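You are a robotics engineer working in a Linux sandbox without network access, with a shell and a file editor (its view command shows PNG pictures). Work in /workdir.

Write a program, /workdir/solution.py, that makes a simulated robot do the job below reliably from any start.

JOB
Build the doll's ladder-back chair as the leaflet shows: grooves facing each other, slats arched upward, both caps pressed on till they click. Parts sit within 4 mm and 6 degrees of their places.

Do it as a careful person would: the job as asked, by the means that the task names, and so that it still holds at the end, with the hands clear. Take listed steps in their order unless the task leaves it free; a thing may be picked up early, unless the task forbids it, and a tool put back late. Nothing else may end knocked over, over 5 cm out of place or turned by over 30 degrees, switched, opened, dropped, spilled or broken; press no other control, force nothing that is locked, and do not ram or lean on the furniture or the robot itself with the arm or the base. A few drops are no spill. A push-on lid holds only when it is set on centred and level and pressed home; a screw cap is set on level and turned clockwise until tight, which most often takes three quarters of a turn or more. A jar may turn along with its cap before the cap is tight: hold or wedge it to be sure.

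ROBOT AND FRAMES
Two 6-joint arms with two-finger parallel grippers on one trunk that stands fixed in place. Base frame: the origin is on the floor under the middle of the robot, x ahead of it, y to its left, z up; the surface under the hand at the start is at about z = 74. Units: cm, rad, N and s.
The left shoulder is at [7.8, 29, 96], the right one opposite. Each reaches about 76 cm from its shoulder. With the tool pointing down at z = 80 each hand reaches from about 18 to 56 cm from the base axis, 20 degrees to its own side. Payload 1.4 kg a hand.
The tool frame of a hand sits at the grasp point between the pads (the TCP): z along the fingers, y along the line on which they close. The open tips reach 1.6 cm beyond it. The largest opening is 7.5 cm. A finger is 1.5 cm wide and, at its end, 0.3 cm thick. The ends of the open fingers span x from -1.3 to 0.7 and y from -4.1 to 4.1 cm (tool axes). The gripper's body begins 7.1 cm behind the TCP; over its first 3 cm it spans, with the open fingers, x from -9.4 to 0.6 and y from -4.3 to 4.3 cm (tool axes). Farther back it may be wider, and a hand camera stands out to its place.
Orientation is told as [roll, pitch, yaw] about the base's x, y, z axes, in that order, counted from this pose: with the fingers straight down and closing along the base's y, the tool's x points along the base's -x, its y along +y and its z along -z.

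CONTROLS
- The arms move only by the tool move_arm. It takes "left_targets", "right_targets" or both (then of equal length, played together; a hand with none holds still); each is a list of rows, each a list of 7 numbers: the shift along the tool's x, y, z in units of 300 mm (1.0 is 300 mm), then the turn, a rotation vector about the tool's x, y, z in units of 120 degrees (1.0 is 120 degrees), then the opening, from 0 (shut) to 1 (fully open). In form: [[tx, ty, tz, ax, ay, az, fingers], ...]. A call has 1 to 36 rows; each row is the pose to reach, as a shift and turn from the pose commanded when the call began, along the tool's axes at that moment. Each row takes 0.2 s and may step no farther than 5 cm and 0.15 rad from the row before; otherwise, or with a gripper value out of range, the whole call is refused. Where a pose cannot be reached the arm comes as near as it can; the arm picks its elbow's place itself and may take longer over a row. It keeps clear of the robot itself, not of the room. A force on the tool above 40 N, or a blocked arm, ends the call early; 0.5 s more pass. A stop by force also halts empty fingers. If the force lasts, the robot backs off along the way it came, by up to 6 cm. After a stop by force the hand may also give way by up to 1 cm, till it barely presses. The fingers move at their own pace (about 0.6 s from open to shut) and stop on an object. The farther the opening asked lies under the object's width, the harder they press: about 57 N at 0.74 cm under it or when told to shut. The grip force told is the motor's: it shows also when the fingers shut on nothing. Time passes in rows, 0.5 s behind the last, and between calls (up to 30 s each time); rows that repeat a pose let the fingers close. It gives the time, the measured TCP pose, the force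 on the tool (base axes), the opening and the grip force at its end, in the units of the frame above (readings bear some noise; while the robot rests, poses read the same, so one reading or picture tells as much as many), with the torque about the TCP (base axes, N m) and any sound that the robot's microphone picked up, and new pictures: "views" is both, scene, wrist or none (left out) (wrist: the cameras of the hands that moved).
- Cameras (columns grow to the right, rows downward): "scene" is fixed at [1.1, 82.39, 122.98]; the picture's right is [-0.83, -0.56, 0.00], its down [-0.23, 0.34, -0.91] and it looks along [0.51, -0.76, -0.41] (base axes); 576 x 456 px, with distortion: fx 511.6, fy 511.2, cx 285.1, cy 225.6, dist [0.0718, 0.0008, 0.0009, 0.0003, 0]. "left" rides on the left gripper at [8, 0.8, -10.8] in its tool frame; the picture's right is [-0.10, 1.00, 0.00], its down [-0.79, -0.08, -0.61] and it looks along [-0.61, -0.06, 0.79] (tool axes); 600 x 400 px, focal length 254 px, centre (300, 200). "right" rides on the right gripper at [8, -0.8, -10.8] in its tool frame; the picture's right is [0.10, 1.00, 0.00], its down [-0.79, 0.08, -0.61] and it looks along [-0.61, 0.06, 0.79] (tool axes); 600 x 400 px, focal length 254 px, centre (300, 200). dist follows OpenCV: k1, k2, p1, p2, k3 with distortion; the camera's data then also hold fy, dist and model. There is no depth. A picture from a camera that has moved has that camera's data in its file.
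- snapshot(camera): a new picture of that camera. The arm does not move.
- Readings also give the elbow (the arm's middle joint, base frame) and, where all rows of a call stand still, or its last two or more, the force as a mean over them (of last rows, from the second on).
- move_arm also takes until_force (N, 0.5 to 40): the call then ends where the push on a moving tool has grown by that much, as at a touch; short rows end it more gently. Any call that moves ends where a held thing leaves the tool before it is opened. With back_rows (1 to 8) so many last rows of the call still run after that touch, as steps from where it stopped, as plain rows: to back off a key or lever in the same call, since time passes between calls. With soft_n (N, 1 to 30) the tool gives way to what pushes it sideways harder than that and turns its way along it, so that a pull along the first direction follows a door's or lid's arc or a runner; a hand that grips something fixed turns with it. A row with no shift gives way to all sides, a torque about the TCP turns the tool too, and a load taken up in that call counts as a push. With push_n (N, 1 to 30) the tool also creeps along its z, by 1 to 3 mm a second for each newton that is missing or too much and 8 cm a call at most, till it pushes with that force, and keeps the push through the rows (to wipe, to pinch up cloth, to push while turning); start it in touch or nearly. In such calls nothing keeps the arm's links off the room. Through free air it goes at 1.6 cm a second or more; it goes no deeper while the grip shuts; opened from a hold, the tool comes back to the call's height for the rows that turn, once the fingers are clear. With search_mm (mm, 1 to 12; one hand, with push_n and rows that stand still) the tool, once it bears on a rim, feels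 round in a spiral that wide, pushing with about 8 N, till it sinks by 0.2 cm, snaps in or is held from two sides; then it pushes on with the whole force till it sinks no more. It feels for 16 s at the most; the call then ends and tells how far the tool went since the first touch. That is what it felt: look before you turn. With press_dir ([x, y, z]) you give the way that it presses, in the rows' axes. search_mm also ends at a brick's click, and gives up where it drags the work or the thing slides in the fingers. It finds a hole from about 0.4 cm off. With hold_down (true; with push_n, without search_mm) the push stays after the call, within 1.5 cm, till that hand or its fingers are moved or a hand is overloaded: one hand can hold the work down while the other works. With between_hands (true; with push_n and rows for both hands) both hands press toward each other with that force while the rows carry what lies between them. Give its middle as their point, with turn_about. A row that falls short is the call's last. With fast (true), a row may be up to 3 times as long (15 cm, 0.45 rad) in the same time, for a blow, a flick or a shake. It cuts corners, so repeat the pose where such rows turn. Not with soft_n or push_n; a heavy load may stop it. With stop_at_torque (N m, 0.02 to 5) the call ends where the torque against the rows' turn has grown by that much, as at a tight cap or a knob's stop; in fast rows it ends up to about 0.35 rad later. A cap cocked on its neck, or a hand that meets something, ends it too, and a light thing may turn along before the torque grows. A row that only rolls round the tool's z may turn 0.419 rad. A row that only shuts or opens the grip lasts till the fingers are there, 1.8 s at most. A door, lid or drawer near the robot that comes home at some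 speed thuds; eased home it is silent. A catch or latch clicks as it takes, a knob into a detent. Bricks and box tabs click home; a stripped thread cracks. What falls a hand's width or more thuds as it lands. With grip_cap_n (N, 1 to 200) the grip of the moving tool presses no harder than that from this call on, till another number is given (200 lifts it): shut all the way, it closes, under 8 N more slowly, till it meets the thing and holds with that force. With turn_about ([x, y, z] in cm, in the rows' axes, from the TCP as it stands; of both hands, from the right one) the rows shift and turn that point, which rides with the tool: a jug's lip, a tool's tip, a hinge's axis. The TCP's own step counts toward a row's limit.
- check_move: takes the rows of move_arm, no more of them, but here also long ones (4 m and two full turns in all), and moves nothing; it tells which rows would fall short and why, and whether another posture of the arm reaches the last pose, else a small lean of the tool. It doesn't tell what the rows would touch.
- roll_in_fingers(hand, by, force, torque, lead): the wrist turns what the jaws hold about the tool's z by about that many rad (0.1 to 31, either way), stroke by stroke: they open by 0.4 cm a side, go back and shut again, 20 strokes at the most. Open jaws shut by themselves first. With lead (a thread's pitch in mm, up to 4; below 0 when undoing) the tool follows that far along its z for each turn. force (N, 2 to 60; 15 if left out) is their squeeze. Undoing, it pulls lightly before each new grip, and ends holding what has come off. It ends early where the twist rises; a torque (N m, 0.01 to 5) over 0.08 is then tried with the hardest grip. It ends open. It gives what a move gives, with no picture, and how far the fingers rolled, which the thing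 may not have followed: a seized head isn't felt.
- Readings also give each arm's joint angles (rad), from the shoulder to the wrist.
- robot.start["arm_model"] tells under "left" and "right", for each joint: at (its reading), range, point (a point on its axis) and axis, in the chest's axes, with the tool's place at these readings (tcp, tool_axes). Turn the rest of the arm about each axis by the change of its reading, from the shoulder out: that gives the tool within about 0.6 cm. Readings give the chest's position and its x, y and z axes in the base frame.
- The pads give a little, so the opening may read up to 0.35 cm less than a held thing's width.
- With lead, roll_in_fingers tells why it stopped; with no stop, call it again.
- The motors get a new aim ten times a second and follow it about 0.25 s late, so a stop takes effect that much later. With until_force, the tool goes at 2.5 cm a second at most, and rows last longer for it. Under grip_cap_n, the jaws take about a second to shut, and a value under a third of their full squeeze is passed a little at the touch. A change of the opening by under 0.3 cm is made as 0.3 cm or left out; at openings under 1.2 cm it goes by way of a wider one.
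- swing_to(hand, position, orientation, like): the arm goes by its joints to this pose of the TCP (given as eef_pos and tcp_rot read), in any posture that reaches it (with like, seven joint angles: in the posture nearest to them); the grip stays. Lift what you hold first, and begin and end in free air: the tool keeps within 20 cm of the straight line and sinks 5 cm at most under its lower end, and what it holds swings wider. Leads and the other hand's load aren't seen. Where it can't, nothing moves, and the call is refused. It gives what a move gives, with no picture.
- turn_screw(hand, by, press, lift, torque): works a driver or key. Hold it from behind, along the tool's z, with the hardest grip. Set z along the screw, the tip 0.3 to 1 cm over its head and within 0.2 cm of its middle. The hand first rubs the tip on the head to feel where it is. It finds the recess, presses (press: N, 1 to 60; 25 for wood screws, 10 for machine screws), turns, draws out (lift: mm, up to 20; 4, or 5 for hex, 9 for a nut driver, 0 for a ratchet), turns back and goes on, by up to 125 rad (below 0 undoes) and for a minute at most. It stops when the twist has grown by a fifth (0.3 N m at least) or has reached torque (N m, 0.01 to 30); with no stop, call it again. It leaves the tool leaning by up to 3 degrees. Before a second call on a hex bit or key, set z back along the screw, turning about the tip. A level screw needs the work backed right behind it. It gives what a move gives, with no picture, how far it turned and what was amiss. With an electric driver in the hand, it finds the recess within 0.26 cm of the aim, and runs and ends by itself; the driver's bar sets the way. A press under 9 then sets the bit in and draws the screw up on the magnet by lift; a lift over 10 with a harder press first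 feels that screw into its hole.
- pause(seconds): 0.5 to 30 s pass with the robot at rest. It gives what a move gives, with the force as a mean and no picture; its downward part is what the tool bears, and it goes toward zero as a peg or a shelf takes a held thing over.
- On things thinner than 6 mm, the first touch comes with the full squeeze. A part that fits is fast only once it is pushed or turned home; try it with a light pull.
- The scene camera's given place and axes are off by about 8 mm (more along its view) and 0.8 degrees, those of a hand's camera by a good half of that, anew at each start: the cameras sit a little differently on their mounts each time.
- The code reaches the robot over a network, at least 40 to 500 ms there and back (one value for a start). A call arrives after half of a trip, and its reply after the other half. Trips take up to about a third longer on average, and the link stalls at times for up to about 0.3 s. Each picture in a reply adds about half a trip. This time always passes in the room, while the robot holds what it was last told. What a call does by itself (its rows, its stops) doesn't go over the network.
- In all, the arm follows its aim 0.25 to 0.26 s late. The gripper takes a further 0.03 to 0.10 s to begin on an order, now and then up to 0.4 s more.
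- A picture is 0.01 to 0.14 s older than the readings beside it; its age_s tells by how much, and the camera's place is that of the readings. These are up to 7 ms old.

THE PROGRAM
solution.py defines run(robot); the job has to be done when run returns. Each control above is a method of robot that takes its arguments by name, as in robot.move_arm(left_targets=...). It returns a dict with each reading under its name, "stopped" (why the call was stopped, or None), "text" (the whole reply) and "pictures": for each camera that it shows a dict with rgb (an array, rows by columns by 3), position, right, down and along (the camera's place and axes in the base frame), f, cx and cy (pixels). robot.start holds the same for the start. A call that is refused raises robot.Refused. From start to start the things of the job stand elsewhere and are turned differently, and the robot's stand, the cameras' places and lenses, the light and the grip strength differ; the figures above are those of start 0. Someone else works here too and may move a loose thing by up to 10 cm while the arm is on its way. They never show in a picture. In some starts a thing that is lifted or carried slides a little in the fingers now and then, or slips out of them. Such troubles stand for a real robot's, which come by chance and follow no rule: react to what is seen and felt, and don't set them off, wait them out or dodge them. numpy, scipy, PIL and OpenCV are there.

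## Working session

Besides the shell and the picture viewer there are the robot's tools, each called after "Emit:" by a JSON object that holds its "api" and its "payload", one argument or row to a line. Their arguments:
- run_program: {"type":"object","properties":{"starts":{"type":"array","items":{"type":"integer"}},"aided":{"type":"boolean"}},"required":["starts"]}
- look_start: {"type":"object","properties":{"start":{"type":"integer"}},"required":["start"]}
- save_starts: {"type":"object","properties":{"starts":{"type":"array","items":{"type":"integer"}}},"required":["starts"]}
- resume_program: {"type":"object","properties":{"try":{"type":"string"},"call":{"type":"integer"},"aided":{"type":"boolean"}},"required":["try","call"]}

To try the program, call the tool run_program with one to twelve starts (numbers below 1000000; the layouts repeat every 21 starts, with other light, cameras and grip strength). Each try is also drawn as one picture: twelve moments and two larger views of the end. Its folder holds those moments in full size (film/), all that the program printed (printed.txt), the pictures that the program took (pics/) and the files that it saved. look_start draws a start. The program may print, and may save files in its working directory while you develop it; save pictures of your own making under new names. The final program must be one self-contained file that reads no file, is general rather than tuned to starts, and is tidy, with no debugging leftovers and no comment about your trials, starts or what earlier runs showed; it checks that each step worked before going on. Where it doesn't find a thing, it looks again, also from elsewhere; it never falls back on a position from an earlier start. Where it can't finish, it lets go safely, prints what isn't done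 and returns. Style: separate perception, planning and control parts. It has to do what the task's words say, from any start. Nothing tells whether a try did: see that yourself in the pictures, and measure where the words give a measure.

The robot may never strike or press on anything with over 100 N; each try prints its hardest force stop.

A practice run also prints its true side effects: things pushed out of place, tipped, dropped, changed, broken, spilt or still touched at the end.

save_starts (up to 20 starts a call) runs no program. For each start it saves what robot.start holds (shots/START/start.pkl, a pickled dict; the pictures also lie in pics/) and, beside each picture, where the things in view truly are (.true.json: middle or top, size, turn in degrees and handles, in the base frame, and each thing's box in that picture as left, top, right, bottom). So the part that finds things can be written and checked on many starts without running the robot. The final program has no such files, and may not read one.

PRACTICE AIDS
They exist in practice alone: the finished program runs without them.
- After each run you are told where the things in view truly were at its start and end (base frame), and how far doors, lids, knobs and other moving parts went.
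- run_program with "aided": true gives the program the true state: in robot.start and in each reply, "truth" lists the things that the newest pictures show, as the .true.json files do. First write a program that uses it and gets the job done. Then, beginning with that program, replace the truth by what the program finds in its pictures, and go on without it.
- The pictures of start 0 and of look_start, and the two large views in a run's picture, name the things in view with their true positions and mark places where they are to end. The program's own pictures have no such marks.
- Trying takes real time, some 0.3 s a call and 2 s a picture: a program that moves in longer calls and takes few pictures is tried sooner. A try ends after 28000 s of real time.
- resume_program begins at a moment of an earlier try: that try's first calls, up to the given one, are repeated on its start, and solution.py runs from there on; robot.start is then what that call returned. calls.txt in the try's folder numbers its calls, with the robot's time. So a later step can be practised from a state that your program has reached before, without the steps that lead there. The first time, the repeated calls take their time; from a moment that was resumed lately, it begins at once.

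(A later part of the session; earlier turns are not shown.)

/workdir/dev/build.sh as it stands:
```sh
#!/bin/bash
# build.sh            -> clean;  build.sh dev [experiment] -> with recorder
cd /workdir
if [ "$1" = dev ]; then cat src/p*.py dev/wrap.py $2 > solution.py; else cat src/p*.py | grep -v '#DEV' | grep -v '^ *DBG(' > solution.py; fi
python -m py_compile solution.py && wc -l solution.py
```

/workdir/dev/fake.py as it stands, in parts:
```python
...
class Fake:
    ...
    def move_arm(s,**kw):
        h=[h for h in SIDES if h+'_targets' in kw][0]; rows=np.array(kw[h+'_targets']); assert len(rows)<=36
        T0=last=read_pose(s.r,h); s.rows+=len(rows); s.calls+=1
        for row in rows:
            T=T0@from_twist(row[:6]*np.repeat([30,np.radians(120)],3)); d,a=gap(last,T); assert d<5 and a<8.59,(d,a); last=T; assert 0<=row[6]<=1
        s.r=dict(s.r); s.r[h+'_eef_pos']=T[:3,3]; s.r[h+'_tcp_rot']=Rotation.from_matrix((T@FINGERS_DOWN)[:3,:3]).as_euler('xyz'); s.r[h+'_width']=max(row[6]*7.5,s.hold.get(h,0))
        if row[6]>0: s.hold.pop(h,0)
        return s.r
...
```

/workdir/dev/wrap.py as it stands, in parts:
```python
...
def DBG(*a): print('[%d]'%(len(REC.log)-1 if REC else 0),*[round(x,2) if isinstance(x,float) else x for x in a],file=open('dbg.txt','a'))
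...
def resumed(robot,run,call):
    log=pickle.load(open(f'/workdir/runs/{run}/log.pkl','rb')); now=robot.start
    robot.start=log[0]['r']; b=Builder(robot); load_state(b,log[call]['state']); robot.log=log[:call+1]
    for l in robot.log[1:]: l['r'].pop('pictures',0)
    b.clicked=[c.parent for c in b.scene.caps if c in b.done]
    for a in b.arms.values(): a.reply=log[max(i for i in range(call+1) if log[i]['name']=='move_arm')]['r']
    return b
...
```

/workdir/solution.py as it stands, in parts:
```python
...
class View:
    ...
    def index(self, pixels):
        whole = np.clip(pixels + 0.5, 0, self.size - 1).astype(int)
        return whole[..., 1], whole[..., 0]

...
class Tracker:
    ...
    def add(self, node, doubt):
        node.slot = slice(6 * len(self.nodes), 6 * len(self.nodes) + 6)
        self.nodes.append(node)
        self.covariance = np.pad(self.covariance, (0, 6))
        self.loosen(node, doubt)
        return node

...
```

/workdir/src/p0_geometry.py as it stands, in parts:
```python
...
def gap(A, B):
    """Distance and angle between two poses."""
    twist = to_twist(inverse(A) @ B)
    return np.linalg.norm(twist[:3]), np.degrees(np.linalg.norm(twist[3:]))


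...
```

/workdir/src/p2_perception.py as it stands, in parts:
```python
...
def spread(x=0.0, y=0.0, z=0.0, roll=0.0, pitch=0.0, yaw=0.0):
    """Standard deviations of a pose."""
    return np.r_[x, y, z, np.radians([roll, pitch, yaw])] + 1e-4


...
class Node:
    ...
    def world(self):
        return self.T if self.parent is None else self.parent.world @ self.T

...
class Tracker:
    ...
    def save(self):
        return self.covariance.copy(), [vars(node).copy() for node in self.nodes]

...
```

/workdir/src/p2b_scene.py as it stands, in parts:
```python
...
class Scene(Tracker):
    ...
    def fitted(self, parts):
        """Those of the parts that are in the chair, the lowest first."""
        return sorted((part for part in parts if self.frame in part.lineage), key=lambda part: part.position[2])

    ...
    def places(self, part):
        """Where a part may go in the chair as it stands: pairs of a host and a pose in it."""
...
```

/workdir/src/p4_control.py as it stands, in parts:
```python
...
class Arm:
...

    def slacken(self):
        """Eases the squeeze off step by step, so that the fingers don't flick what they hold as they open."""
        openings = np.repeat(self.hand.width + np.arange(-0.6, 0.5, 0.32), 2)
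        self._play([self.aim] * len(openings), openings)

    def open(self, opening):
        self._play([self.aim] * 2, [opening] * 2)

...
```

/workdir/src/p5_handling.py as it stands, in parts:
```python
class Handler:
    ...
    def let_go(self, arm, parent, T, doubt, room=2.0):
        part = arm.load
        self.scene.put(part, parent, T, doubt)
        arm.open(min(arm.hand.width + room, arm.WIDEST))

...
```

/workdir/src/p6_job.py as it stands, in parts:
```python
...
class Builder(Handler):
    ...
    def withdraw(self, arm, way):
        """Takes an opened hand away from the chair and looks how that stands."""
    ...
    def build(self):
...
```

```bash
cd /workdir && grep -n "^\[3[5-8][0-9]\]" runs/038_start147/dbg.txt | cut -c1-220 | head -40
```

```text
151:[352] gauge [0.8  0.74]
152:[355] gauge [0.84 0.82]
153:[356] view right 26.11 far 20 off -4 seat 1.0
154:[360] offer [-0.07 -0.01  2.44] [   1.33   -0.04    1.47   -0.45 -110.04   -0.71] frR74 poR71 poR73 slR76 slR76 slR75 poL79 poL80 slL79 slL78 caL74 boR75 boR76 paR67 leL83 leR81 caL81 caR77 boL84
155:[363] offer [-0.04 -0.02  1.09] frR74 poR69 poR73 slR76 slR75 slR75 poL80 poL80 slL79 slL80 caL74 caL81 caR75
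156:[366] hover [-0.02 -0.04  0.39] [0.41 0.18 0.04] poR70
157:[369] DOWN [ 0.02 -0.03 -0.55] [-0.4  0.5  0.6] caR65
158:[372] press [1] [-0.02 -0.05 14.96] [ 0.8 -0.3  3. ] 0.44 0.44 0.21
159:[374]     heard: snap
160:[377] TROUBLE the cap has yet to be pressed home 
161:[384] view right 24.16 far 20 off 4 seat 0.8
162:[385] view left 28.15 far 23 off 5 seat 1.0
163:[388] inspect [('po', 75), ('po', 76), ('sl', 73), ('sl', 75), ('sl', 75), ('ca', 60)]
164:[388] sits post 0.09 1.3 False frR75 poR72 poR70 slR75 slR76 slR74 caR59 frL81 poL78 poL82 slL72 slL75 slL75 boR74 leR77 boL80 paL76 boL83 leL83 boR83
165:[388] sits post 0.05 0.31 False frR75 poR72 poR70 slR75 slR76 slR74 caR59 frL81 poL78 poL82 slL72 slL75 slL75 boR74 leR77 boL80 paL76 boL83 leL83 boR83
166:[388] sits slat 0.13 2.1 0.35 frR75 poR72 poR70 slR75 slR76 slR74 caR59 frL81 poL78 poL82 slL72 slL75 slL75 boR74 leR77 boL80 paL76 boL83 leL83 boR83
167:[388] sits slat 0.12 1.14 0.31 frR75 poR72 poR70 slR75 slR76 slR74 caR59 frL81 poL78 poL82 slL72 slL75 slL75 boR74 leR77 boL80 paL76 boL83 leL83 boR83
168:[388] sits slat 0.11 0.61 0.3 frR75 poR72 poR70 slR75 slR76 slR74 caR59 frL81 poL78 poL82 slL72 slL75 slL75 boR74 leR77 boL80 paL76 boL83 leL83 boR83
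169:[388] cap left [ -0.39   0.     2.03   0.   155.     0.  ] 0.0
```

```bash
cd /workdir && cat > dev/x_res.py <<'E'
def main(robot):
    b=resumed(robot,'038_start147',373)
    arm=next(a for a in b.arms.values() if a.load); cap=arm.load
    post,place=min(b.scene.places(cap),key=lambda pp:(lambda g:g[0]+g[1]/100)(gap(pp[0].world@pp[1],cap.world)))
    arm.slacken(); DBG('slackened',arm.clicked,arm.hand.width,arm.force)
    b.let_go(arm, post, place, spread(0.03, 0.03, 0.1, 1, 1)); DBG('let go',arm.clicked)
    if arm.clicked: b.clicked.append(post)
    b.withdraw(arm,4*Z)
    b.scene.calibrate=lambda:0
    b.build()
E
dev/build.sh dev dev/x_res.py
```

```text
2599 solution.py
```

Emit:
{"api": "resume_program", "payload": {
  "try": "038_start147",
  "call": 373,
  "aided": true
}}

```text
start 147: the program ran to its end; ended at 773 s after 0 calls; force stops 0; side effects: dollchair cap0 is still touched; picture: runs/039_start147/film.png
truly, at the start (base frame, cm): doll chair frame middle [51.3, 9.6, 78.2], turned 40.0 degrees; grooved post middle [52.6, 34.6, 82.6], turned 176.0 degrees; grooved post middle [52.1, -18.8, 82.6], turned 167.0 degrees; arched slat middle [40.4, 46.5, 76.6], turned -94.0 degrees; arched slat middle [47.3, 46.0, 76.6], turned -94.0 degrees; arched slat middle [54.3, 45.5, 76.6], turned -94.0 degrees; seat pad middle [46.9, -26.3, 75.7], turned 148.0 degrees; post cap middle [30.9, 40.5, 75.2], turned 72.0 degrees; post cap middle [35.0, -18.3, 76.0], turned -107.0 degrees; parts board middle [44.9, -23.3, 75.3], turned -103.0 degrees; parts board middle [47.0, 41.0, 75.3], turned -94.0 degrees
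truly, at the end (base frame, cm): doll chair frame middle [36.8, 1.4, 78.2], turned -75.0 degrees; grooved post middle [41.3, -1.7, 88.4], turned 105.0 degrees; grooved post middle [39.1, 6.3, 88.5], turned -75.0 degrees; arched slat middle [40.3, 2.3, 93.5], turned 105.0 degrees; arched slat middle [40.3, 2.3, 89.9], turned 105.0 degrees; arched slat middle [40.2, 2.3, 86.3], turned 105.0 degrees; seat pad middle [46.8, -26.3, 75.7], turned 148.0 degrees; post cap middle [39.1, 6.3, 96.9], turned -110.0 degrees; parts board middle [44.9, -23.2, 75.3], turned -103.0 degrees; leaflet middle [73.3, -0.2, 87.3], turned -84.0 degrees; parts board middle [46.9, 41.0, 75.3], turned -94.0 degrees
obals().get('main') or _run)(REC)
         ~~~~~~~~~~~~~~~~~~~~~~~~~~~~~~~^^^^^
  File "solution.py", line 2592, in main
    arm=next(a for a in b.arms.values() if a.load); cap=arm.load
StopIteration

calls 374 pics 183 wall 3 cpu 3
```

```bash
cd /workdir && cat > dev/x_res.py <<'E'
def main(robot):
    b=resumed(robot,'038_start147',373)
    arm=next(a for a in b.arms.values() if 1<a.hand.width<4 and a.opening==0); cap=b.scene.fitted(b.scene.caps)[0]; post=cap.parent
    arm.slacken(); DBG('slackened',arm.clicked,arm.hand.width,arm.force)
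    arm.open(arm.hand.width+2); DBG('let go',arm.clicked)
    if arm.clicked: b.clicked.append(post)
    b.withdraw(arm,4*Z)
    b.scene.calibrate=lambda:0
    b.build()
E
dev/build.sh dev dev/x_res.py
```

```text
2598 solution.py
```

Emit:
{"api": "resume_program", "payload": {
  "try": "038_start147",
  "call": 373,
  "aided": true
}}

```text
start 147: the program ran to its end; ended at 933 s after 58 calls; force stops 0; side effects: none; picture: runs/040_start147/film.png
truly, at the start (base frame, cm): doll chair frame middle [51.3, 9.6, 78.2], turned 40.0 degrees; grooved post middle [52.6, 34.6, 82.6], turned 176.0 degrees; grooved post middle [52.1, -18.8, 82.6], turned 167.0 degrees; arched slat middle [40.4, 46.5, 76.6], turned -94.0 degrees; arched slat middle [47.3, 46.0, 76.6], turned -94.0 degrees; arched slat middle [54.3, 45.5, 76.6], turned -94.0 degrees; seat pad middle [46.9, -26.3, 75.7], turned 148.0 degrees; post cap middle [30.9, 40.5, 75.2], turned 72.0 degrees; post cap middle [35.0, -18.3, 76.0], turned -107.0 degrees; parts board middle [44.9, -23.3, 75.3], turned -103.0 degrees; parts board middle [47.0, 41.0, 75.3], turned -94.0 degrees
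truly, at the end (base frame, cm): doll chair frame middle [36.7, 1.3, 78.2], turned -75.0 degrees; grooved post middle [41.2, -1.8, 88.4], turned 105.0 degrees; grooved post middle [39.0, 6.3, 88.4], turned -75.0 degrees; arched slat middle [40.2, 2.3, 93.5], turned 105.0 degrees; arched slat middle [40.2, 2.2, 89.9], turned 105.0 degrees; arched slat middle [40.1, 2.3, 86.3], turned 105.0 degrees; seat pad middle [36.0, 1.1, 82.8], turned -75.0 degrees; post cap middle [39.0, 6.3, 96.9], turned -110.0 degrees; post cap middle [41.2, -1.8, 96.7], turned -104.0 degrees; parts board middle [44.9, -23.3, 75.3], turned -103.0 degrees; parts board middle [46.9, 41.0, 75.3], turned -94.0 degrees
The chair is built.
calls 432 pics 209 wall 304 cpu 65
```

```bash
cd /workdir && cut -c1-200 runs/040_start147/dbg.txt | grep -v "sits\|view" | head -50; dev/build.sh
```

```text
[374]     heard: snap
[374] slackened True 2.08 [ 0.6 -0.7  0.8]
[375] let go True
[386] inspect [('po', 74), ('po', 77), ('sl', 72), ('sl', 72), ('sl', 74), ('ca', 62)]
[386] pad right [   0.28   -0.      2.73 -179.32    0.     15.69] 0.0
[389] approach pad [-0.88  0.79 -2.91 -2.18 -1.15 -0.3 ] paR61 boR75 leR86
[391] approach pad [-0.15  0.08 -0.13 -0.1  -0.05 -0.27] paR56 boR72 leR86
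[393] grip 5.5 [-0.6  0.3  1.5]
[396] gauge [0.68]
[399] gauge [0.72 0.59]
[404] offer [0.39 0.18 2.2 ] [  0.11  -0.     2.64 179.15  -0.01 -17.14] frL80 poL73 slL85 slL69 slL31 caL49 frL81 poL73 slL85 slL70 caL47 frR70 poR77 slR80 slR81 slR84 caR62 boL81 paR67 paL66 leL83 b
[407] offer [ 0.05 -0.06  0.94] frR71 poR73 poR79 slR80 slR77 slR76 caR75 frL81 poL75 slL82 slL68 caL68 paR67 paL65
[410] hover [-0.01 -0.03  0.42] [ 0.01 -0.07 -0.32] slL56
[413] DOWN [ 0.05  0.07 -0.53] [-1.2  0.7  3.6] slL48
[416] pull [ 0.05  0.08 -0.51] 0.19
[429] inspect [('po', 78), ('po', 76), ('sl', 74), ('sl', 76), ('sl', 76), ('ca', 74), ('ca', 72), ('pa', 74)]
2497 solution.py
```

View /workdir/runs/040_start147/film.png

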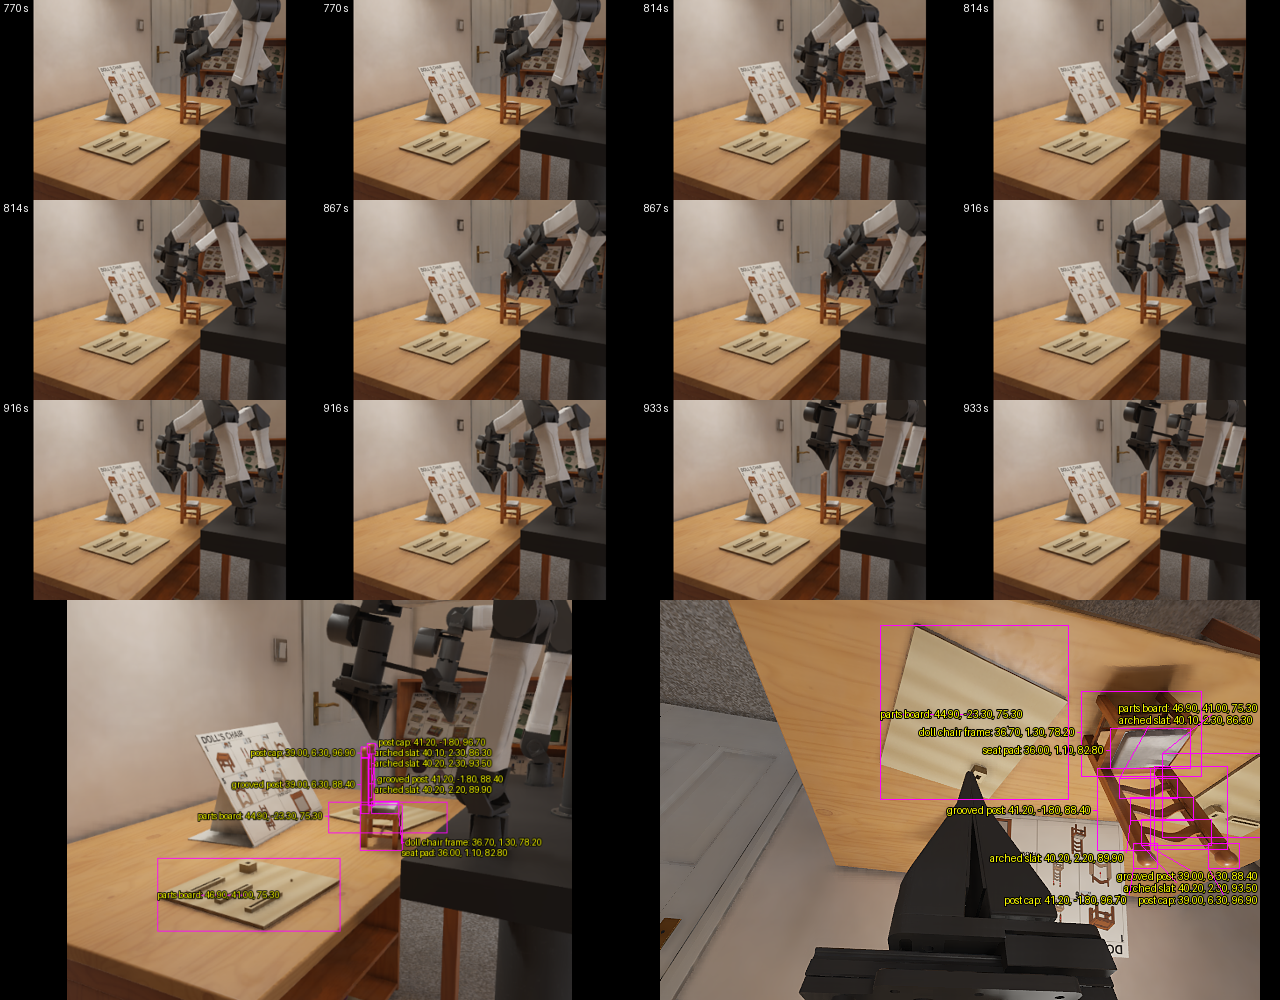

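```bash
cd /workdir && python3 - <<'E'
import re
p='src/p4_control.py'; s=open(p).read()
if 'def slacken' in s:
    a=s.index('    def slacken(self):'); b=s.index('    def open(self, opening):')
    open(p,'w').write(s[:a]+s[b:])
p='src/p6_job.py'; s=open(p).read()
open(p,'w').write(s.replace('                arm.slacken()\n',''))
E
dev/build.sh; grep -n "slacken\|DBG\|#DEV\|open(\"\|pickle\|truth" solution.py; awk 'length>120' solution.py
python3 - <<'E'
import ast,re,collections
s=open('/workdir/solution.py').read(); t=ast.parse(s)
names=set()
for n in ast.walk(t):
    if isinstance(n,(ast.FunctionDef,ast.ClassDef)): names.add(n.name)
    elif isinstance(n,ast.Name) and isinstance(n.ctx,ast.Store): names.add(n.id)
    elif isinstance(n,ast.Attribute) and isinstance(n.ctx,ast.Store): names.add(n.attr)
    elif isinstance(n,ast.alias): names.add(n.asname or n.name)
c=collections.Counter(re.findall(r'\w+',s))
print('used once:',[n for n in names if c[n]<2])
E
head -30 solution.py; rm -rf bak/src_041; cp -r src bak/src_041; cp solution.py bak/solution_041.py
cd dev && export OMP_NUM_THREADS=1 OPENBLAS_NUM_THREADS=1 && timeout 400 python3 fake.py 8 | cut -c1-80
```

```text
2491 solution.py
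used once: []
"""Builds the doll's ladder-back chair with two arms.

The parts of this file, in order: geometry, models, perception, planning,
control and the job itself. Lengths are in cm, forces in N, joint angles in
rad and all other angles in degrees. A pose is a 4 x 4 matrix.
"""
import itertools
import re
from collections import namedtuple
from contextlib import contextmanager
from functools import cached_property

import cv2
import numpy as np
from scipy.spatial import ConvexHull
from scipy.spatial.distance import cdist
from scipy.spatial.transform import Rotation

SIDES = ('left', 'right')
TABLE_Z = 74.0


class Trouble(Exception):
    """A step did not work out; the message says how."""


SETBACKS = (Trouble, ValueError, LookupError)       # the last two where a fit or a plan has nothing to go by


def other_side(side):
The chair is built.
8 ok cpu 89 rows 1736 calls 179 shov:r post:r <23 -46 1.0> post:l <26 10 1.0> sl
```

Emit:
{"api": "run_program", "payload": {
  "starts": [148,149,150,151,152,153,154,155,156,157,158,159]
}}

```text
start 148: the program ran to its end; ended at 932 s after 395 calls; force stops 0; side effects: none; picture: runs/041_start148/film.png
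truly, at the start (base frame, cm): doll chair frame middle [55.8, -8.5, 78.2], turned 169.0 degrees; grooved post middle [58.6, 20.3, 82.6], turned -168.0 degrees; grooved post middle [54.5, -28.4, 82.6], turned 173.0 degrees; arched slat middle [43.6, 28.4, 76.6], turned -78.0 degrees; arched slat middle [50.5, 29.8, 76.6], turned -78.0 degrees; arched slat middle [57.3, 31.3, 76.6], turned -78.0 degrees; seat pad middle [46.8, -33.4, 75.7], turned 7.0 degrees; post cap middle [48.8, 22.1, 76.0], turned -105.0 degrees; post cap middle [37.7, -41.0, 76.0], turned -172.0 degrees; parts board middle [47.8, -33.6, 75.3], turned -97.0 degrees; parts board middle [51.5, 24.9, 75.3], turned -78.0 degrees
truly, at the end (base frame, cm): doll chair frame middle [37.0, 0.7, 78.2], turned -73.0 degrees; grooved post middle [41.7, -2.2, 88.4], turned 107.0 degrees; grooved post middle [39.2, 5.8, 88.4], turned -73.0 degrees; arched slat middle [40.5, 1.8, 93.5], turned -73.0 degrees; arched slat middle [40.4, 1.8, 89.9], turned -73.0 degrees; arched slat middle [40.5, 1.7, 86.3], turned -73.0 degrees; seat pad middle [36.2, 0.5, 82.8], turned 107.0 degrees; post cap middle [39.2, 5.8, 96.7], turned -138.0 degrees; post cap middle [41.7, -2.2, 96.7], turned -126.0 degrees; parts board middle [47.7, -33.5, 75.3], turned -97.0 degrees; parts board middle [51.4, 24.9, 75.3], turned -78.0 degrees
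The chair is built.

start 149: the program ran to its end; ended at 949 s after 435 calls; force stops 0; side effects: none; picture: runs/041_start149/film.png
truly, at the start (base frame, cm): doll chair frame middle [54.8, -4.0, 78.2], turned -132.0 degrees; grooved post middle [55.6, 25.7, 82.6], turned -175.0 degrees; grooved post middle [57.4, -22.3, 82.6], turned 176.0 degrees; arched slat middle [41.8, 35.6, 76.6], turned -85.0 degrees; arched slat middle [48.8, 36.2, 76.6], turned -85.0 degrees; arched slat middle [55.7, 36.7, 76.6], turned -85.0 degrees; seat pad middle [53.2, -37.1, 75.7], turned 151.0 degrees; post cap middle [43.8, 42.2, 76.0], turned 157.0 degrees; post cap middle [42.7, -28.7, 76.0], turned 58.0 degrees; parts board middle [51.0, -27.9, 75.3], turned -94.0 degrees; parts board middle [49.2, 31.2, 75.3], turned -85.0 degrees
truly, at the end (base frame, cm): doll chair frame middle [36.5, 0.4, 78.2], turned -72.0 degrees; grooved post middle [41.3, -2.5, 88.4], turned 108.0 degrees; grooved post middle [38.6, 5.5, 88.4], turned -72.0 degrees; arched slat middle [39.9, 1.5, 93.5], turned 109.0 degrees; arched slat middle [39.9, 1.5, 89.9], turned 109.0 degrees; arched slat middle [39.9, 1.5, 86.3], turned 108.0 degrees; seat pad middle [35.8, 0.1, 82.8], turned -71.0 degrees; post cap middle [38.6, 5.5, 96.7], turned -162.0 degrees; post cap middle [41.3, -2.5, 96.7], turned 102.0 degrees; parts board middle [49.0, 31.2, 75.3], turned -85.0 degrees; parts board middle [51.0, -27.9, 75.3], turned -94.0 degrees
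Setback: the cap has slipped out.
Setback: the cap has yet to be pressed home.
The chair is built.

start 150: the program ran to its end; ended at 1033 s after 429 calls; force stops 0; side effects: none; picture: runs/041_start150/film.png
truly, at the start (base frame, cm): doll chair frame middle [57.1, 4.9, 78.2], turned 105.0 degrees; grooved post middle [51.6, 31.4, 82.6], turned -171.0 degrees; grooved post middle [54.7, -13.9, 82.6], turned 176.0 degrees; arched slat middle [37.0, 40.2, 76.6], turned -81.0 degrees; arched slat middle [43.9, 41.3, 76.6], turned -81.0 degrees; arched slat middle [50.8, 42.5, 76.6], turned -81.0 degrees; seat pad middle [43.1, -26.8, 75.7], turned 120.0 degrees; post cap middle [29.2, 46.8, 74.9], turned 91.0 degrees; post cap middle [42.4, -9.1, 76.0], turned 174.0 degrees; parts board middle [48.3, -19.5, 75.3], turned -94.0 degrees; parts board middle [44.7, 36.4, 75.3], turned -81.0 degrees
truly, at the end (base frame, cm): doll chair frame middle [36.5, 1.9, 78.2], turned -72.0 degrees; grooved post middle [41.2, -1.0, 88.4], turned 108.0 degrees; grooved post middle [38.7, 7.0, 88.4], turned -73.0 degrees; arched slat middle [40.0, 3.0, 93.5], turned 108.0 degrees; arched slat middle [39.9, 3.0, 89.9], turned 108.0 degrees; arched slat middle [39.9, 3.0, 86.3], turned 107.0 degrees; seat pad middle [35.8, 1.7, 82.8], turned -72.0 degrees; post cap middle [38.7, 7.0, 96.7], turned -165.0 degrees; post cap middle [41.2, -1.0, 96.7], turned -158.0 degrees; parts board middle [44.6, 36.4, 75.3], turned -81.0 degrees; parts board middle [48.2, -19.5, 75.3], turned -94.0 degrees
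Setback: the cap has yet to be pressed home.
The chair is built.

start 151: the program ran to its end; ended at 793 s after 357 calls; force stops 0; side effects: none; picture: runs/041_start151/film.png
truly, at the start (base frame, cm): doll chair frame middle [51.2, 9.1, 78.2], turned -10.0 degrees; grooved post middle [51.2, 35.6, 82.6], turned -164.0 degrees; grooved post middle [52.3, -15.1, 82.6], turned -178.0 degrees; arched slat middle [35.6, 42.4, 76.6], turned -74.0 degrees; arched slat middle [42.3, 44.4, 76.6], turned -74.0 degrees; arched slat middle [49.1, 46.4, 76.6], turned -74.0 degrees; seat pad middle [42.5, -21.5, 75.7], turned -68.0 degrees; post cap middle [46.3, 30.3, 76.0], turned 1.0 degrees; post cap middle [56.8, -23.9, 76.0], turned -150.0 degrees; parts board middle [46.5, -21.3, 75.3], turned -88.0 degrees; parts board middle [43.8, 39.6, 75.3], turned -74.0 degrees
truly, at the end (base frame, cm): doll chair frame middle [36.5, 1.3, 78.2], turned -73.0 degrees; grooved post middle [41.1, -1.6, 88.4], turned 106.0 degrees; grooved post middle [38.7, 6.4, 88.4], turned -74.0 degrees; arched slat middle [39.9, 2.4, 93.5], turned 107.0 degrees; arched slat middle [39.9, 2.4, 89.9], turned 107.0 degrees; arched slat middle [39.9, 2.4, 86.3], turned 107.0 degrees; seat pad middle [35.8, 1.1, 82.8], turned 107.0 degrees; post cap middle [38.7, 6.4, 96.7], turned -30.0 degrees; post cap middle [41.1, -1.6, 96.7], turned -105.0 degrees; parts board middle [46.4, -21.3, 75.3], turned -88.0 degrees; parts board middle [43.6, 39.6, 75.3], turned -74.0 degrees
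The chair is built.

start 152: the program ran to its end; ended at 822 s after 391 calls; force stops 0; side effects: none; picture: runs/041_start152/film.png
truly, at the start (base frame, cm): doll chair frame middle [52.9, -2.6, 78.2], turned 23.0 degrees; grooved post middle [53.2, 26.7, 82.6], turned -180.0 degrees; grooved post middle [53.3, -20.5, 82.6], turned -179.0 degrees; arched slat middle [40.1, 37.6, 76.6], turned -90.0 degrees; arched slat middle [47.1, 37.7, 76.6], turned -90.0 degrees; arched slat middle [54.1, 37.7, 76.6], turned -90.0 degrees; seat pad middle [47.5, -36.3, 75.7], turned 21.0 degrees; post cap middle [50.5, 33.7, 76.0], turned 51.0 degrees; post cap middle [57.9, -33.6, 76.0], turned -165.0 degrees; parts board middle [47.1, 32.7, 75.3], turned -90.0 degrees; parts board middle [47.4, -26.5, 75.3], turned -89.0 degrees
truly, at the end (base frame, cm): doll chair frame middle [36.2, 0.4, 78.2], turned -73.0 degrees; grooved post middle [40.8, -2.5, 88.4], turned 107.0 degrees; grooved post middle [38.4, 5.5, 88.4], turned -73.0 degrees; arched slat middle [39.6, 1.5, 93.5], turned 107.0 degrees; arched slat middle [39.6, 1.5, 89.9], turned 107.0 degrees; arched slat middle [39.6, 1.5, 86.3], turned 107.0 degrees; seat pad middle [35.4, 0.1, 82.8], turned 107.0 degrees; post cap middle [38.4, 5.5, 96.7], turned 16.0 degrees; post cap middle [40.8, -2.5, 96.7], turned -118.0 degrees; parts board middle [47.3, -26.5, 75.3], turned -89.0 degrees; parts board middle [47.0, 32.6, 75.3], turned -90.0 degrees
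The chair is built.

start 153: the program ran to its end; ended at 872 s after 424 calls; force stops 0; side effects: none; picture: runs/041_start153/film.png
truly, at the start (base frame, cm): doll chair frame middle [55.0, 12.2, 78.2], turned -96.0 degrees; grooved post middle [52.1, 31.9, 82.6], turned -180.0 degrees; grooved post middle [52.0, -13.0, 82.6], turned -178.0 degrees; arched slat middle [39.1, 42.8, 76.6], turned -90.0 degrees; arched slat middle [46.1, 42.8, 76.6], turned -90.0 degrees; arched slat middle [53.1, 42.9, 76.6], turned -90.0 degrees; seat pad middle [42.2, -30.3, 75.7], turned -115.0 degrees; post cap middle [30.6, 37.3, 75.2], turned 114.0 degrees; post cap middle [36.4, -17.9, 76.0], turned -48.0 degrees; parts board middle [46.2, -19.2, 75.3], turned -88.0 degrees; parts board middle [46.1, 37.8, 75.3], turned -90.0 degrees
truly, at the end (base frame, cm): doll chair frame middle [36.6, 1.6, 78.2], turned -72.0 degrees; grooved post middle [41.4, -1.3, 88.4], turned 108.0 degrees; grooved post middle [38.7, 6.7, 88.4], turned -72.0 degrees; arched slat middle [40.0, 2.7, 93.5], turned 108.0 degrees; arched slat middle [40.0, 2.7, 89.9], turned 108.0 degrees; arched slat middle [40.0, 2.6, 86.3], turned 108.0 degrees; seat pad middle [35.9, 1.3, 82.8], turned -72.0 degrees; post cap middle [38.7, 6.7, 96.7], turned 119.0 degrees; post cap middle [41.4, -1.3, 96.7], turned -72.0 degrees; parts board middle [46.1, -19.2, 75.3], turned -88.0 degrees; parts board middle [45.9, 37.8, 75.3], turned -90.0 degrees
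Setback: the right hand has fallen short.
The chair is built.

start 154: the program ran to its end; ended at 1049 s after 438 calls; force stops 0; side effects: none; picture: runs/041_start154/film.png
truly, at the start (base frame, cm): doll chair frame middle [49.6, -8.5, 78.2], turned 87.0 degrees; grooved post middle [52.3, 20.5, 82.6], turned 179.0 degrees; grooved post middle [53.5, -27.1, 82.6], turned 166.0 degrees; arched slat middle [39.4, 31.7, 76.6], turned -91.0 degrees; arched slat middle [46.4, 31.6, 76.6], turned -91.0 degrees; arched slat middle [53.4, 31.5, 76.6], turned -91.0 degrees; seat pad middle [46.3, -41.1, 75.7], turned 131.0 degrees; post cap middle [48.1, 24.2, 76.0], turned 60.0 degrees; post cap middle [58.8, -22.9, 76.0], turned 156.0 degrees; parts board middle [46.4, 26.6, 75.3], turned -91.0 degrees; parts board middle [46.2, -31.4, 75.3], turned -104.0 degrees
truly, at the end (base frame, cm): doll chair frame middle [36.5, 0.7, 78.2], turned -75.0 degrees; grooved post middle [41.0, -2.5, 88.4], turned 105.0 degrees; grooved post middle [38.9, 5.7, 88.4], turned -76.0 degrees; arched slat middle [40.0, 1.6, 93.5], turned 105.0 degrees; arched slat middle [40.0, 1.6, 89.9], turned 105.0 degrees; arched slat middle [40.0, 1.6, 86.3], turned 105.0 degrees; seat pad middle [35.7, 0.5, 82.8], turned -75.0 degrees; post cap middle [38.9, 5.7, 96.7], turned 63.0 degrees; post cap middle [41.0, -2.5, 96.7], turned 159.0 degrees; parts board middle [46.3, 26.6, 75.3], turned -91.0 degrees; parts board middle [46.1, -31.4, 75.3], turned -104.0 degrees
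Setback: the cap has slipped out.
Setback: the cap has yet to be pressed home.
The chair is built.

start 155: the program ran to its end; ended at 856 s after 415 calls; force stops 0; side effects: none; picture: runs/041_start155/film.png
truly, at the start (base frame, cm): doll chair frame middle [55.1, 0.7, 78.2], turned -72.0 degrees; grooved post middle [50.6, 26.9, 82.6], turned 176.0 degrees; grooved post middle [51.1, -21.4, 82.6], turned -179.0 degrees; arched slat middle [38.5, 38.8, 76.6], turned -94.0 degrees; arched slat middle [45.5, 38.3, 76.6], turned -94.0 degrees; arched slat middle [52.5, 37.7, 76.6], turned -94.0 degrees; seat pad middle [44.7, -35.2, 75.7], turned 147.0 degrees; post cap middle [61.2, 25.2, 75.2], turned -12.0 degrees; post cap middle [34.3, -21.1, 76.0], turned -127.0 degrees; parts board middle [45.2, -27.4, 75.3], turned -89.0 degrees; parts board middle [45.1, 33.3, 75.3], turned -94.0 degrees
truly, at the end (base frame, cm): doll chair frame middle [36.5, 0.2, 78.2], turned -72.0 degrees; grooved post middle [41.3, -2.7, 88.4], turned 108.0 degrees; grooved post middle [38.7, 5.3, 88.4], turned -72.0 degrees; arched slat middle [39.9, 1.3, 93.5], turned 108.0 degrees; arched slat middle [39.9, 1.3, 89.9], turned 108.0 degrees; arched slat middle [39.9, 1.2, 86.3], turned 108.0 degrees; seat pad middle [35.8, -0.1, 82.8], turned -72.0 degrees; post cap middle [38.7, 5.3, 96.7], turned -28.0 degrees; post cap middle [41.3, -2.7, 96.7], turned -141.0 degrees; parts board middle [45.1, -27.4, 75.3], turned -89.0 degrees; parts board middle [44.9, 33.3, 75.3], turned -95.0 degrees
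The chair is built.

start 156: the program ran to its end; ended at 884 s after 425 calls; force stops 0; side effects: none; picture: runs/041_start156/film.png
truly, at the start (base frame, cm): doll chair frame middle [50.6, -7.1, 78.2], turned -100.0 degrees; grooved post middle [52.0, 22.0, 82.6], turned -176.0 degrees; grooved post middle [53.7, -25.1, 82.6], turned 171.0 degrees; arched slat middle [38.3, 32.1, 76.6], turned -86.0 degrees; arched slat middle [45.3, 32.6, 76.6], turned -86.0 degrees; arched slat middle [52.3, 33.0, 76.6], turned -86.0 degrees; seat pad middle [43.3, -39.3, 75.7], turned -100.0 degrees; post cap middle [57.1, 32.7, 76.0], turned -130.0 degrees; post cap middle [40.7, -28.6, 76.0], turned -124.0 degrees; parts board middle [46.8, -30.1, 75.3], turned -99.0 degrees; parts board middle [45.6, 27.6, 75.3], turned -86.0 degrees
truly, at the end (base frame, cm): doll chair frame middle [36.7, 0.2, 78.2], turned -71.0 degrees; grooved post middle [41.4, -2.6, 88.4], turned 109.0 degrees; grooved post middle [38.7, 5.3, 88.4], turned -72.0 degrees; arched slat middle [40.1, 1.3, 93.5], turned 109.0 degrees; arched slat middle [40.1, 1.3, 89.9], turned 109.0 degrees; arched slat middle [40.1, 1.4, 86.3], turned 109.0 degrees; seat pad middle [36.0, -0.1, 82.8], turned 109.0 degrees; post cap middle [38.7, 5.3, 96.7], turned -163.0 degrees; post cap middle [41.4, -2.6, 96.7], turned -97.0 degrees; parts board middle [45.4, 27.6, 75.3], turned -87.0 degrees; parts board middle [46.8, -30.1, 75.3], turned -99.0 degrees
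Setback: the cap has slipped out.
The chair is built.

start 157: the program ran to its end; ended at 851 s after 398 calls; force stops 0; side effects: none; picture: runs/041_start157/film.png
truly, at the start (base frame, cm): doll chair frame middle [54.4, 2.8, 78.2], turned 104.0 degrees; grooved post middle [55.4, 20.0, 82.6], turned -174.0 degrees; grooved post middle [59.1, -31.1, 82.6], turned 167.0 degrees; arched slat middle [41.4, 29.7, 76.6], turned -84.0 degrees; arched slat middle [48.3, 30.4, 76.6], turned -84.0 degrees; arched slat middle [55.3, 31.0, 76.6], turned -84.0 degrees; seat pad middle [52.8, -43.7, 75.7], turned 154.0 degrees; post cap middle [47.6, 15.1, 76.0], turned -58.0 degrees; post cap middle [43.0, -37.5, 76.0], turned 44.0 degrees; parts board middle [51.9, -35.5, 75.3], turned -103.0 degrees; parts board middle [48.8, 25.4, 75.3], turned -84.0 degrees
truly, at the end (base frame, cm): doll chair frame middle [36.2, 1.2, 78.2], turned -73.0 degrees; grooved post middle [40.8, -1.7, 88.4], turned 107.0 degrees; grooved post middle [38.4, 6.3, 88.4], turned -73.0 degrees; arched slat middle [39.6, 2.3, 93.5], turned -73.0 degrees; arched slat middle [39.6, 2.3, 89.9], turned -73.0 degrees; arched slat middle [39.6, 2.3, 86.3], turned -73.0 degrees; seat pad middle [35.5, 1.0, 82.8], turned -73.0 degrees; post cap middle [38.4, 6.3, 96.7], turned -64.0 degrees; post cap middle [40.8, -1.7, 96.7], turned 113.0 degrees; parts board middle [48.7, 25.4, 75.3], turned -85.0 degrees; parts board middle [51.8, -35.5, 75.3], turned -103.0 degrees
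The chair is built.

start 158: the program ran to its end; ended at 922 s after 365 calls; force stops 0; side effects: none; picture: runs/041_start158/film.png
truly, at the start (base frame, cm): doll chair frame middle [53.2, -4.5, 78.2], turned -35.0 degrees; grooved post middle [48.9, 23.6, 82.6], turned 173.0 degrees; grooved post middle [50.7, -22.1, 82.6], turned -170.0 degrees; arched slat middle [37.4, 36.1, 76.6], turned -97.0 degrees; arched slat middle [44.3, 35.2, 76.6], turned -97.0 degrees; arched slat middle [51.3, 34.4, 76.6], turned -97.0 degrees; seat pad middle [44.1, -40.4, 75.7], turned -154.0 degrees; post cap middle [37.4, 29.1, 76.0], turned -41.0 degrees; post cap middle [38.0, -31.1, 76.0], turned -94.0 degrees; parts board middle [45.8, -29.0, 75.3], turned -80.0 degrees; parts board middle [43.7, 30.3, 75.3], turned -97.0 degrees
truly, at the end (base frame, cm): doll chair frame middle [36.3, 0.6, 78.2], turned -75.0 degrees; grooved post middle [40.9, -2.5, 88.4], turned 105.0 degrees; grooved post middle [38.7, 5.6, 88.4], turned -75.0 degrees; arched slat middle [39.8, 1.5, 93.5], turned 105.0 degrees; arched slat middle [39.8, 1.5, 89.9], turned 105.0 degrees; arched slat middle [39.8, 1.5, 86.3], turned 106.0 degrees; seat pad middle [35.6, 0.4, 82.8], turned -74.0 degrees; post cap middle [38.7, 5.6, 96.7], turned -64.0 degrees; post cap middle [40.9, -2.5, 96.7], turned -50.0 degrees; parts board middle [43.6, 30.3, 75.3], turned -97.0 degrees; parts board middle [45.8, -29.0, 75.3], turned -80.0 degrees
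The chair is built.

start 159: the program ran to its end; ended at 984 s after 391 calls; force stops 0; side effects: none; picture: runs/041_start159/film.png
truly, at the start (base frame, cm): doll chair frame middle [55.2, -1.4, 78.2], turned 25.0 degrees; grooved post middle [52.5, 26.4, 82.6], turned -170.0 degrees; grooved post middle [53.8, -26.0, 82.6], turned 166.0 degrees; arched slat middle [37.8, 35.0, 76.6], turned -80.0 degrees; arched slat middle [44.7, 36.2, 76.6], turned -80.0 degrees; arched slat middle [51.5, 37.4, 76.6], turned -80.0 degrees; seat pad middle [45.9, -32.4, 75.7], turned -2.0 degrees; post cap middle [47.9, 23.4, 76.0], turned -14.0 degrees; post cap middle [49.0, -13.1, 75.2], turned -82.0 degrees; parts board middle [45.5, 31.3, 75.3], turned -80.0 degrees; parts board middle [46.6, -30.5, 75.3], turned -104.0 degrees
truly, at the end (base frame, cm): doll chair frame middle [36.3, 1.1, 78.2], turned -75.0 degrees; grooved post middle [40.9, -2.0, 88.4], turned 105.0 degrees; grooved post middle [38.6, 6.1, 88.4], turned -75.0 degrees; arched slat middle [39.8, 2.1, 93.5], turned -75.0 degrees; arched slat middle [39.8, 2.1, 89.9], turned -75.0 degrees; arched slat middle [39.8, 2.1, 86.3], turned -75.0 degrees; seat pad middle [35.6, 0.9, 82.8], turned 105.0 degrees; post cap middle [38.6, 6.1, 96.7], turned -46.0 degrees; post cap middle [40.8, -2.0, 96.9], turned -64.0 degrees; parts board middle [45.3, 31.3, 75.3], turned -80.0 degrees; parts board middle [46.5, -30.4, 75.3], turned -104.0 degrees
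The chair is built.
```

```bash
cd /workdir && cmp solution.py bak/solution_041.py && echo same; ls runs/041_start159; ls runs/041_start159/film; python3 - <<'E'
L=[l.split() for l in open('runs/041_start159/calls.txt') if l[0].isdigit()]
t=0;out=[]
for l in L:
    if int(l[0])>255: out.append('.' if l[3]=='snapshot' else ' %s:%.1f'%(l[0],float(l[1])-t))
    t=float(l[1])
print(''.join(out))
E
ls runs/041_start159/pics | grep png | sed -n '120,200p' | tr '\n' ' '; cat dev/pics.py
```

```text
same
calls.txt
film
film.png
pics
printed.txt
solution.py
00_0s.png
01_55s.png
02_89s.png
03_116s.png
04_166s.png
05_219s.png
06_306s.png
07_383s.png
08_482s.png
09_598s.png
10_793s.png
11_984s.png
.. 258:12.1 259:2.6.. 262:9.0 263:2.6. 265:6.7. 267:2.5 268:2.5 269:2.6. 271:6.2. 273:1.9 274:7.7 275:2.5.. 278:5.2.. 281:3.9.. 284:3.5.. 287:4.4.. 290:3.3.. 293:5.0.. 296:5.5.. 299:4.0.. 302:5.2 303:1.7 304:2.1.. 307:12.5 308:2.5. 310:6.7. 312:2.8 313:2.4 314:2.5 315:3.8. 317:4.9. 319:2.1 320:11.9 321:2.5.. 324:5.4.. 327:3.9.. 330:3.3.. 333:3.4.. 336:3.5.. 339:5.5 340:2.5 341:1.4 342:1.9.. 345:8.7 346:2.5. 348:3.4. 350:2.3 351:2.9 352:2.4 353:3.4. 355:9.5. 357:1.9 358:26.8 359:2.5.. 362:5.8.. 365:3.8.. 368:7.6.. 371:4.9.. 374:8.1.. 377:4.1 378:1.5 379:1.8.. 382:7.9 383:11.5.. 386:5.5 387:4.5.. 390:4.6 391:4.1
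284_left.png 285_right.png 287_left.png 288_right.png 290_left.png 291_right.png 294_left.png 295_right.png 299_left.png 300_right.png 303_right.png 305_right.png 309_right.png 312_right.png 316_left.png 317_right.png 319_left.png 320_right.png 322_left.png 323_right.png 325_left.png 326_right.png 328_left.png 329_right.png 332_left.png 333_right.png 335_left.png 336_right.png 338_left.png 339_right.png 341_left.png 342_right.png 346_left.png 347_right.png 351_left.png 353_left.png 358_left.png 360_left.png 365_left.png 366_right.png 368_left.png 369_right.png 371_left.png 372_right.png 374_left.png 375_right.png 377_left.png 378_right.png 380_left.png 381_right.png 386_left.png 387_right.png 391_right.png 393_right.png 398_right.png 400_right.png 405_left.png 406_right.png 408_left.png 409_right.png 411_left.png 412_right.png 414_left.png 415_right.png 417_left.png 418_right.png 420_left.png 421_right.png 425_left.png 426_right.png 430_left.png 431_right.png 434_left.png 435_right.png import cv2,sys,glob,numpy as np
run,cols,s=sys.argv[1],int(sys.argv[2]),float(sys.argv[3]); fs=sorted(glob.glob(f'/workdir/runs/{run}/pics/*.png')); ims=[]
num=lambda f:int(f.split('/')[-1].split('_')[0])
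for a in sys.argv[4:]:
    side={'l':'left','r':'right'}.get(a[0],''); a=a.lstrip('lr'); lo,hi,st=(list(map(int,a.split(':')))+[None,None])[:3]
    for f in [f for f in fs if lo<=num(f)<=(hi or lo) and side in f][::st]:
        im=np.ascontiguousarray(cv2.resize(cv2.imread(f),None,fx=s,fy=s,interpolation=cv2.INTER_AREA if s<1 else cv2.INTER_CUBIC)[::-1,::-1]); cv2.putText(im,f.split('/')[-1][:5],(2,13),0,.5,(255,255,0),1); ims.append(im)
while len(ims)%cols: ims.append(ims[0]*0)
cv2.imwrite('/workdir/tmp/a.png',np.vstack([np.hstack(ims[i:i+cols]) for i in range(0,len(ims),cols)])); print(len(ims))
```

```bash
cd /workdir && python3 - <<'E'
from PIL import Image, ImageDraw
import glob
W=Image.new('RGB',(1680,840))
for k,s in enumerate(range(148,160)):
    f=sorted(glob.glob(f'runs/041_start{s}/pics/*right.png'))[-1]
    im=Image.open(f).convert('RGB').rotate(180).resize((420,280)); ImageDraw.Draw(im).text((5,5),str(s),fill=(255,255,0)); W.paste(im,(k%4*420,k//4*280))
W.save('tmp/ends041.png')
E
```

```text
(no output)
```

View /workdir/tmp/ends041.png

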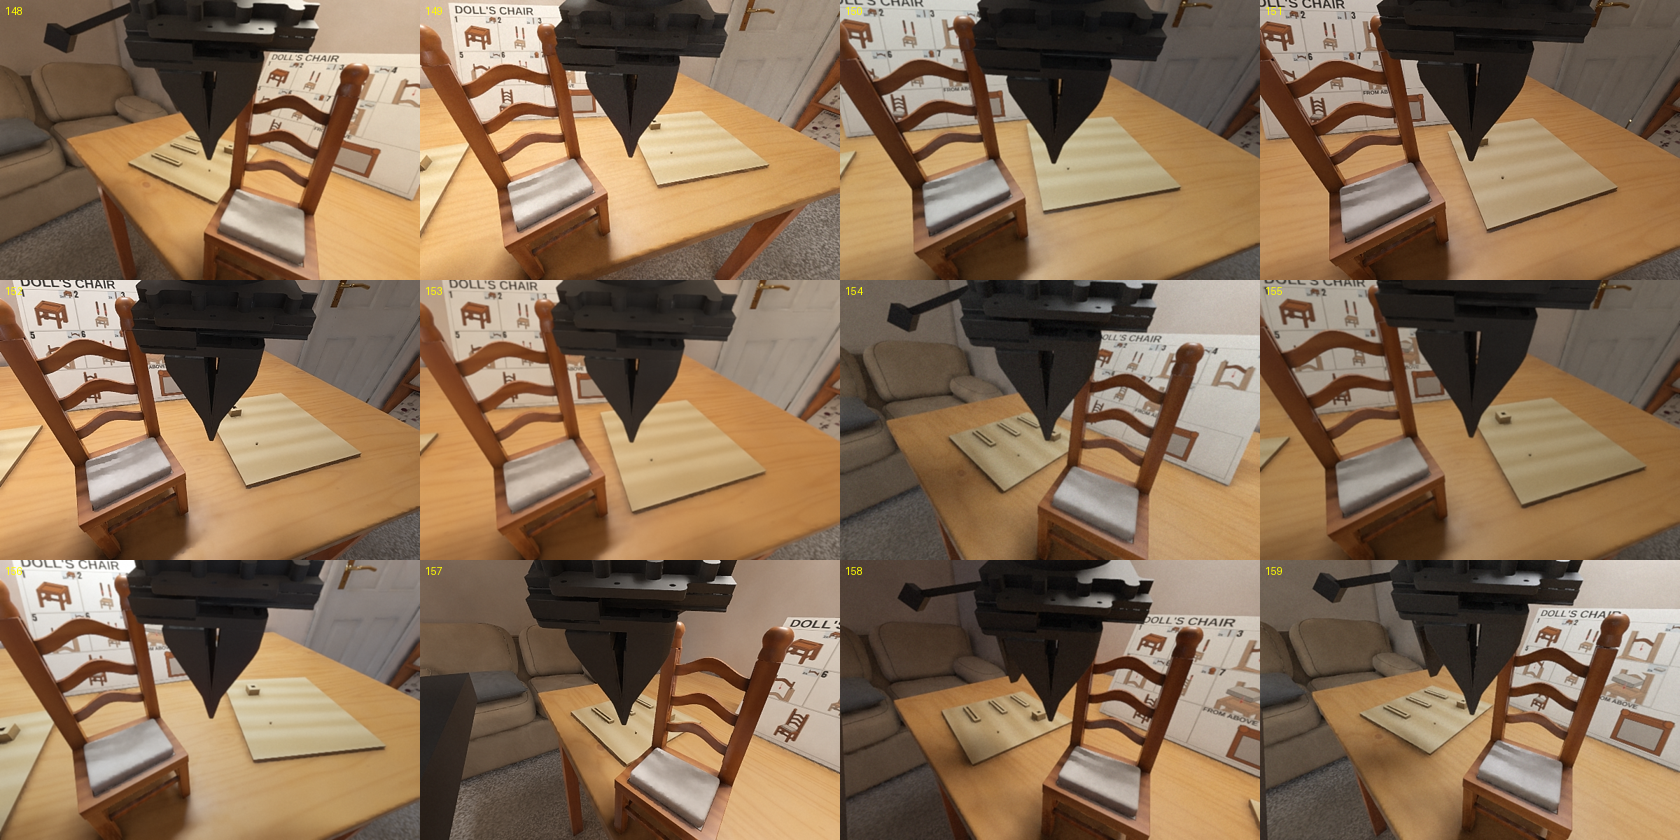

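```bash
cd /workdir && cat > tmp/pr.py <<'E'

def run(robot):
    r=robot.start; h='right'
    def say(tag,r):
        print(tag,np.round(r[h+'_eef_pos'],2),r[h+'_width'],r[h+'_contact_force'],[x for x in r['text'].split('\n') if 'heard' in x],
              [(t['name'],t['centre']) for t in r.get('truth',[]) if 'post' in t['name'] and t['centre'][2]>85])
    say('start',r); print('left width',r['left_width'])
    R=Rotation.from_euler('xyz',r[h+'_tcp_rot']).as_matrix()@np.diag([-1,1,-1]); up=R.T@[0,0,1]; print('tool z',R[:,2].round(2))
    w=r[h+'_width']
    r=robot.move_arm(right_targets=[[0]*6+[o/7.5] for o in np.linspace(w,1.9,5)]+[[0]*7]*2); say('shut',r)
    r=robot.move_arm(right_targets=[[*(up*d/30),0,0,0,0] for d in np.linspace(.1,1.4,14)],views='both'); say('pulled',r)
E
(echo "import numpy as np"; echo "from scipy.spatial.transform import Rotation"; cat tmp/pr.py) > solution.py; python3 -c "import ast;ast.parse(open('solution.py').read())"
```

```text
(no output)
```

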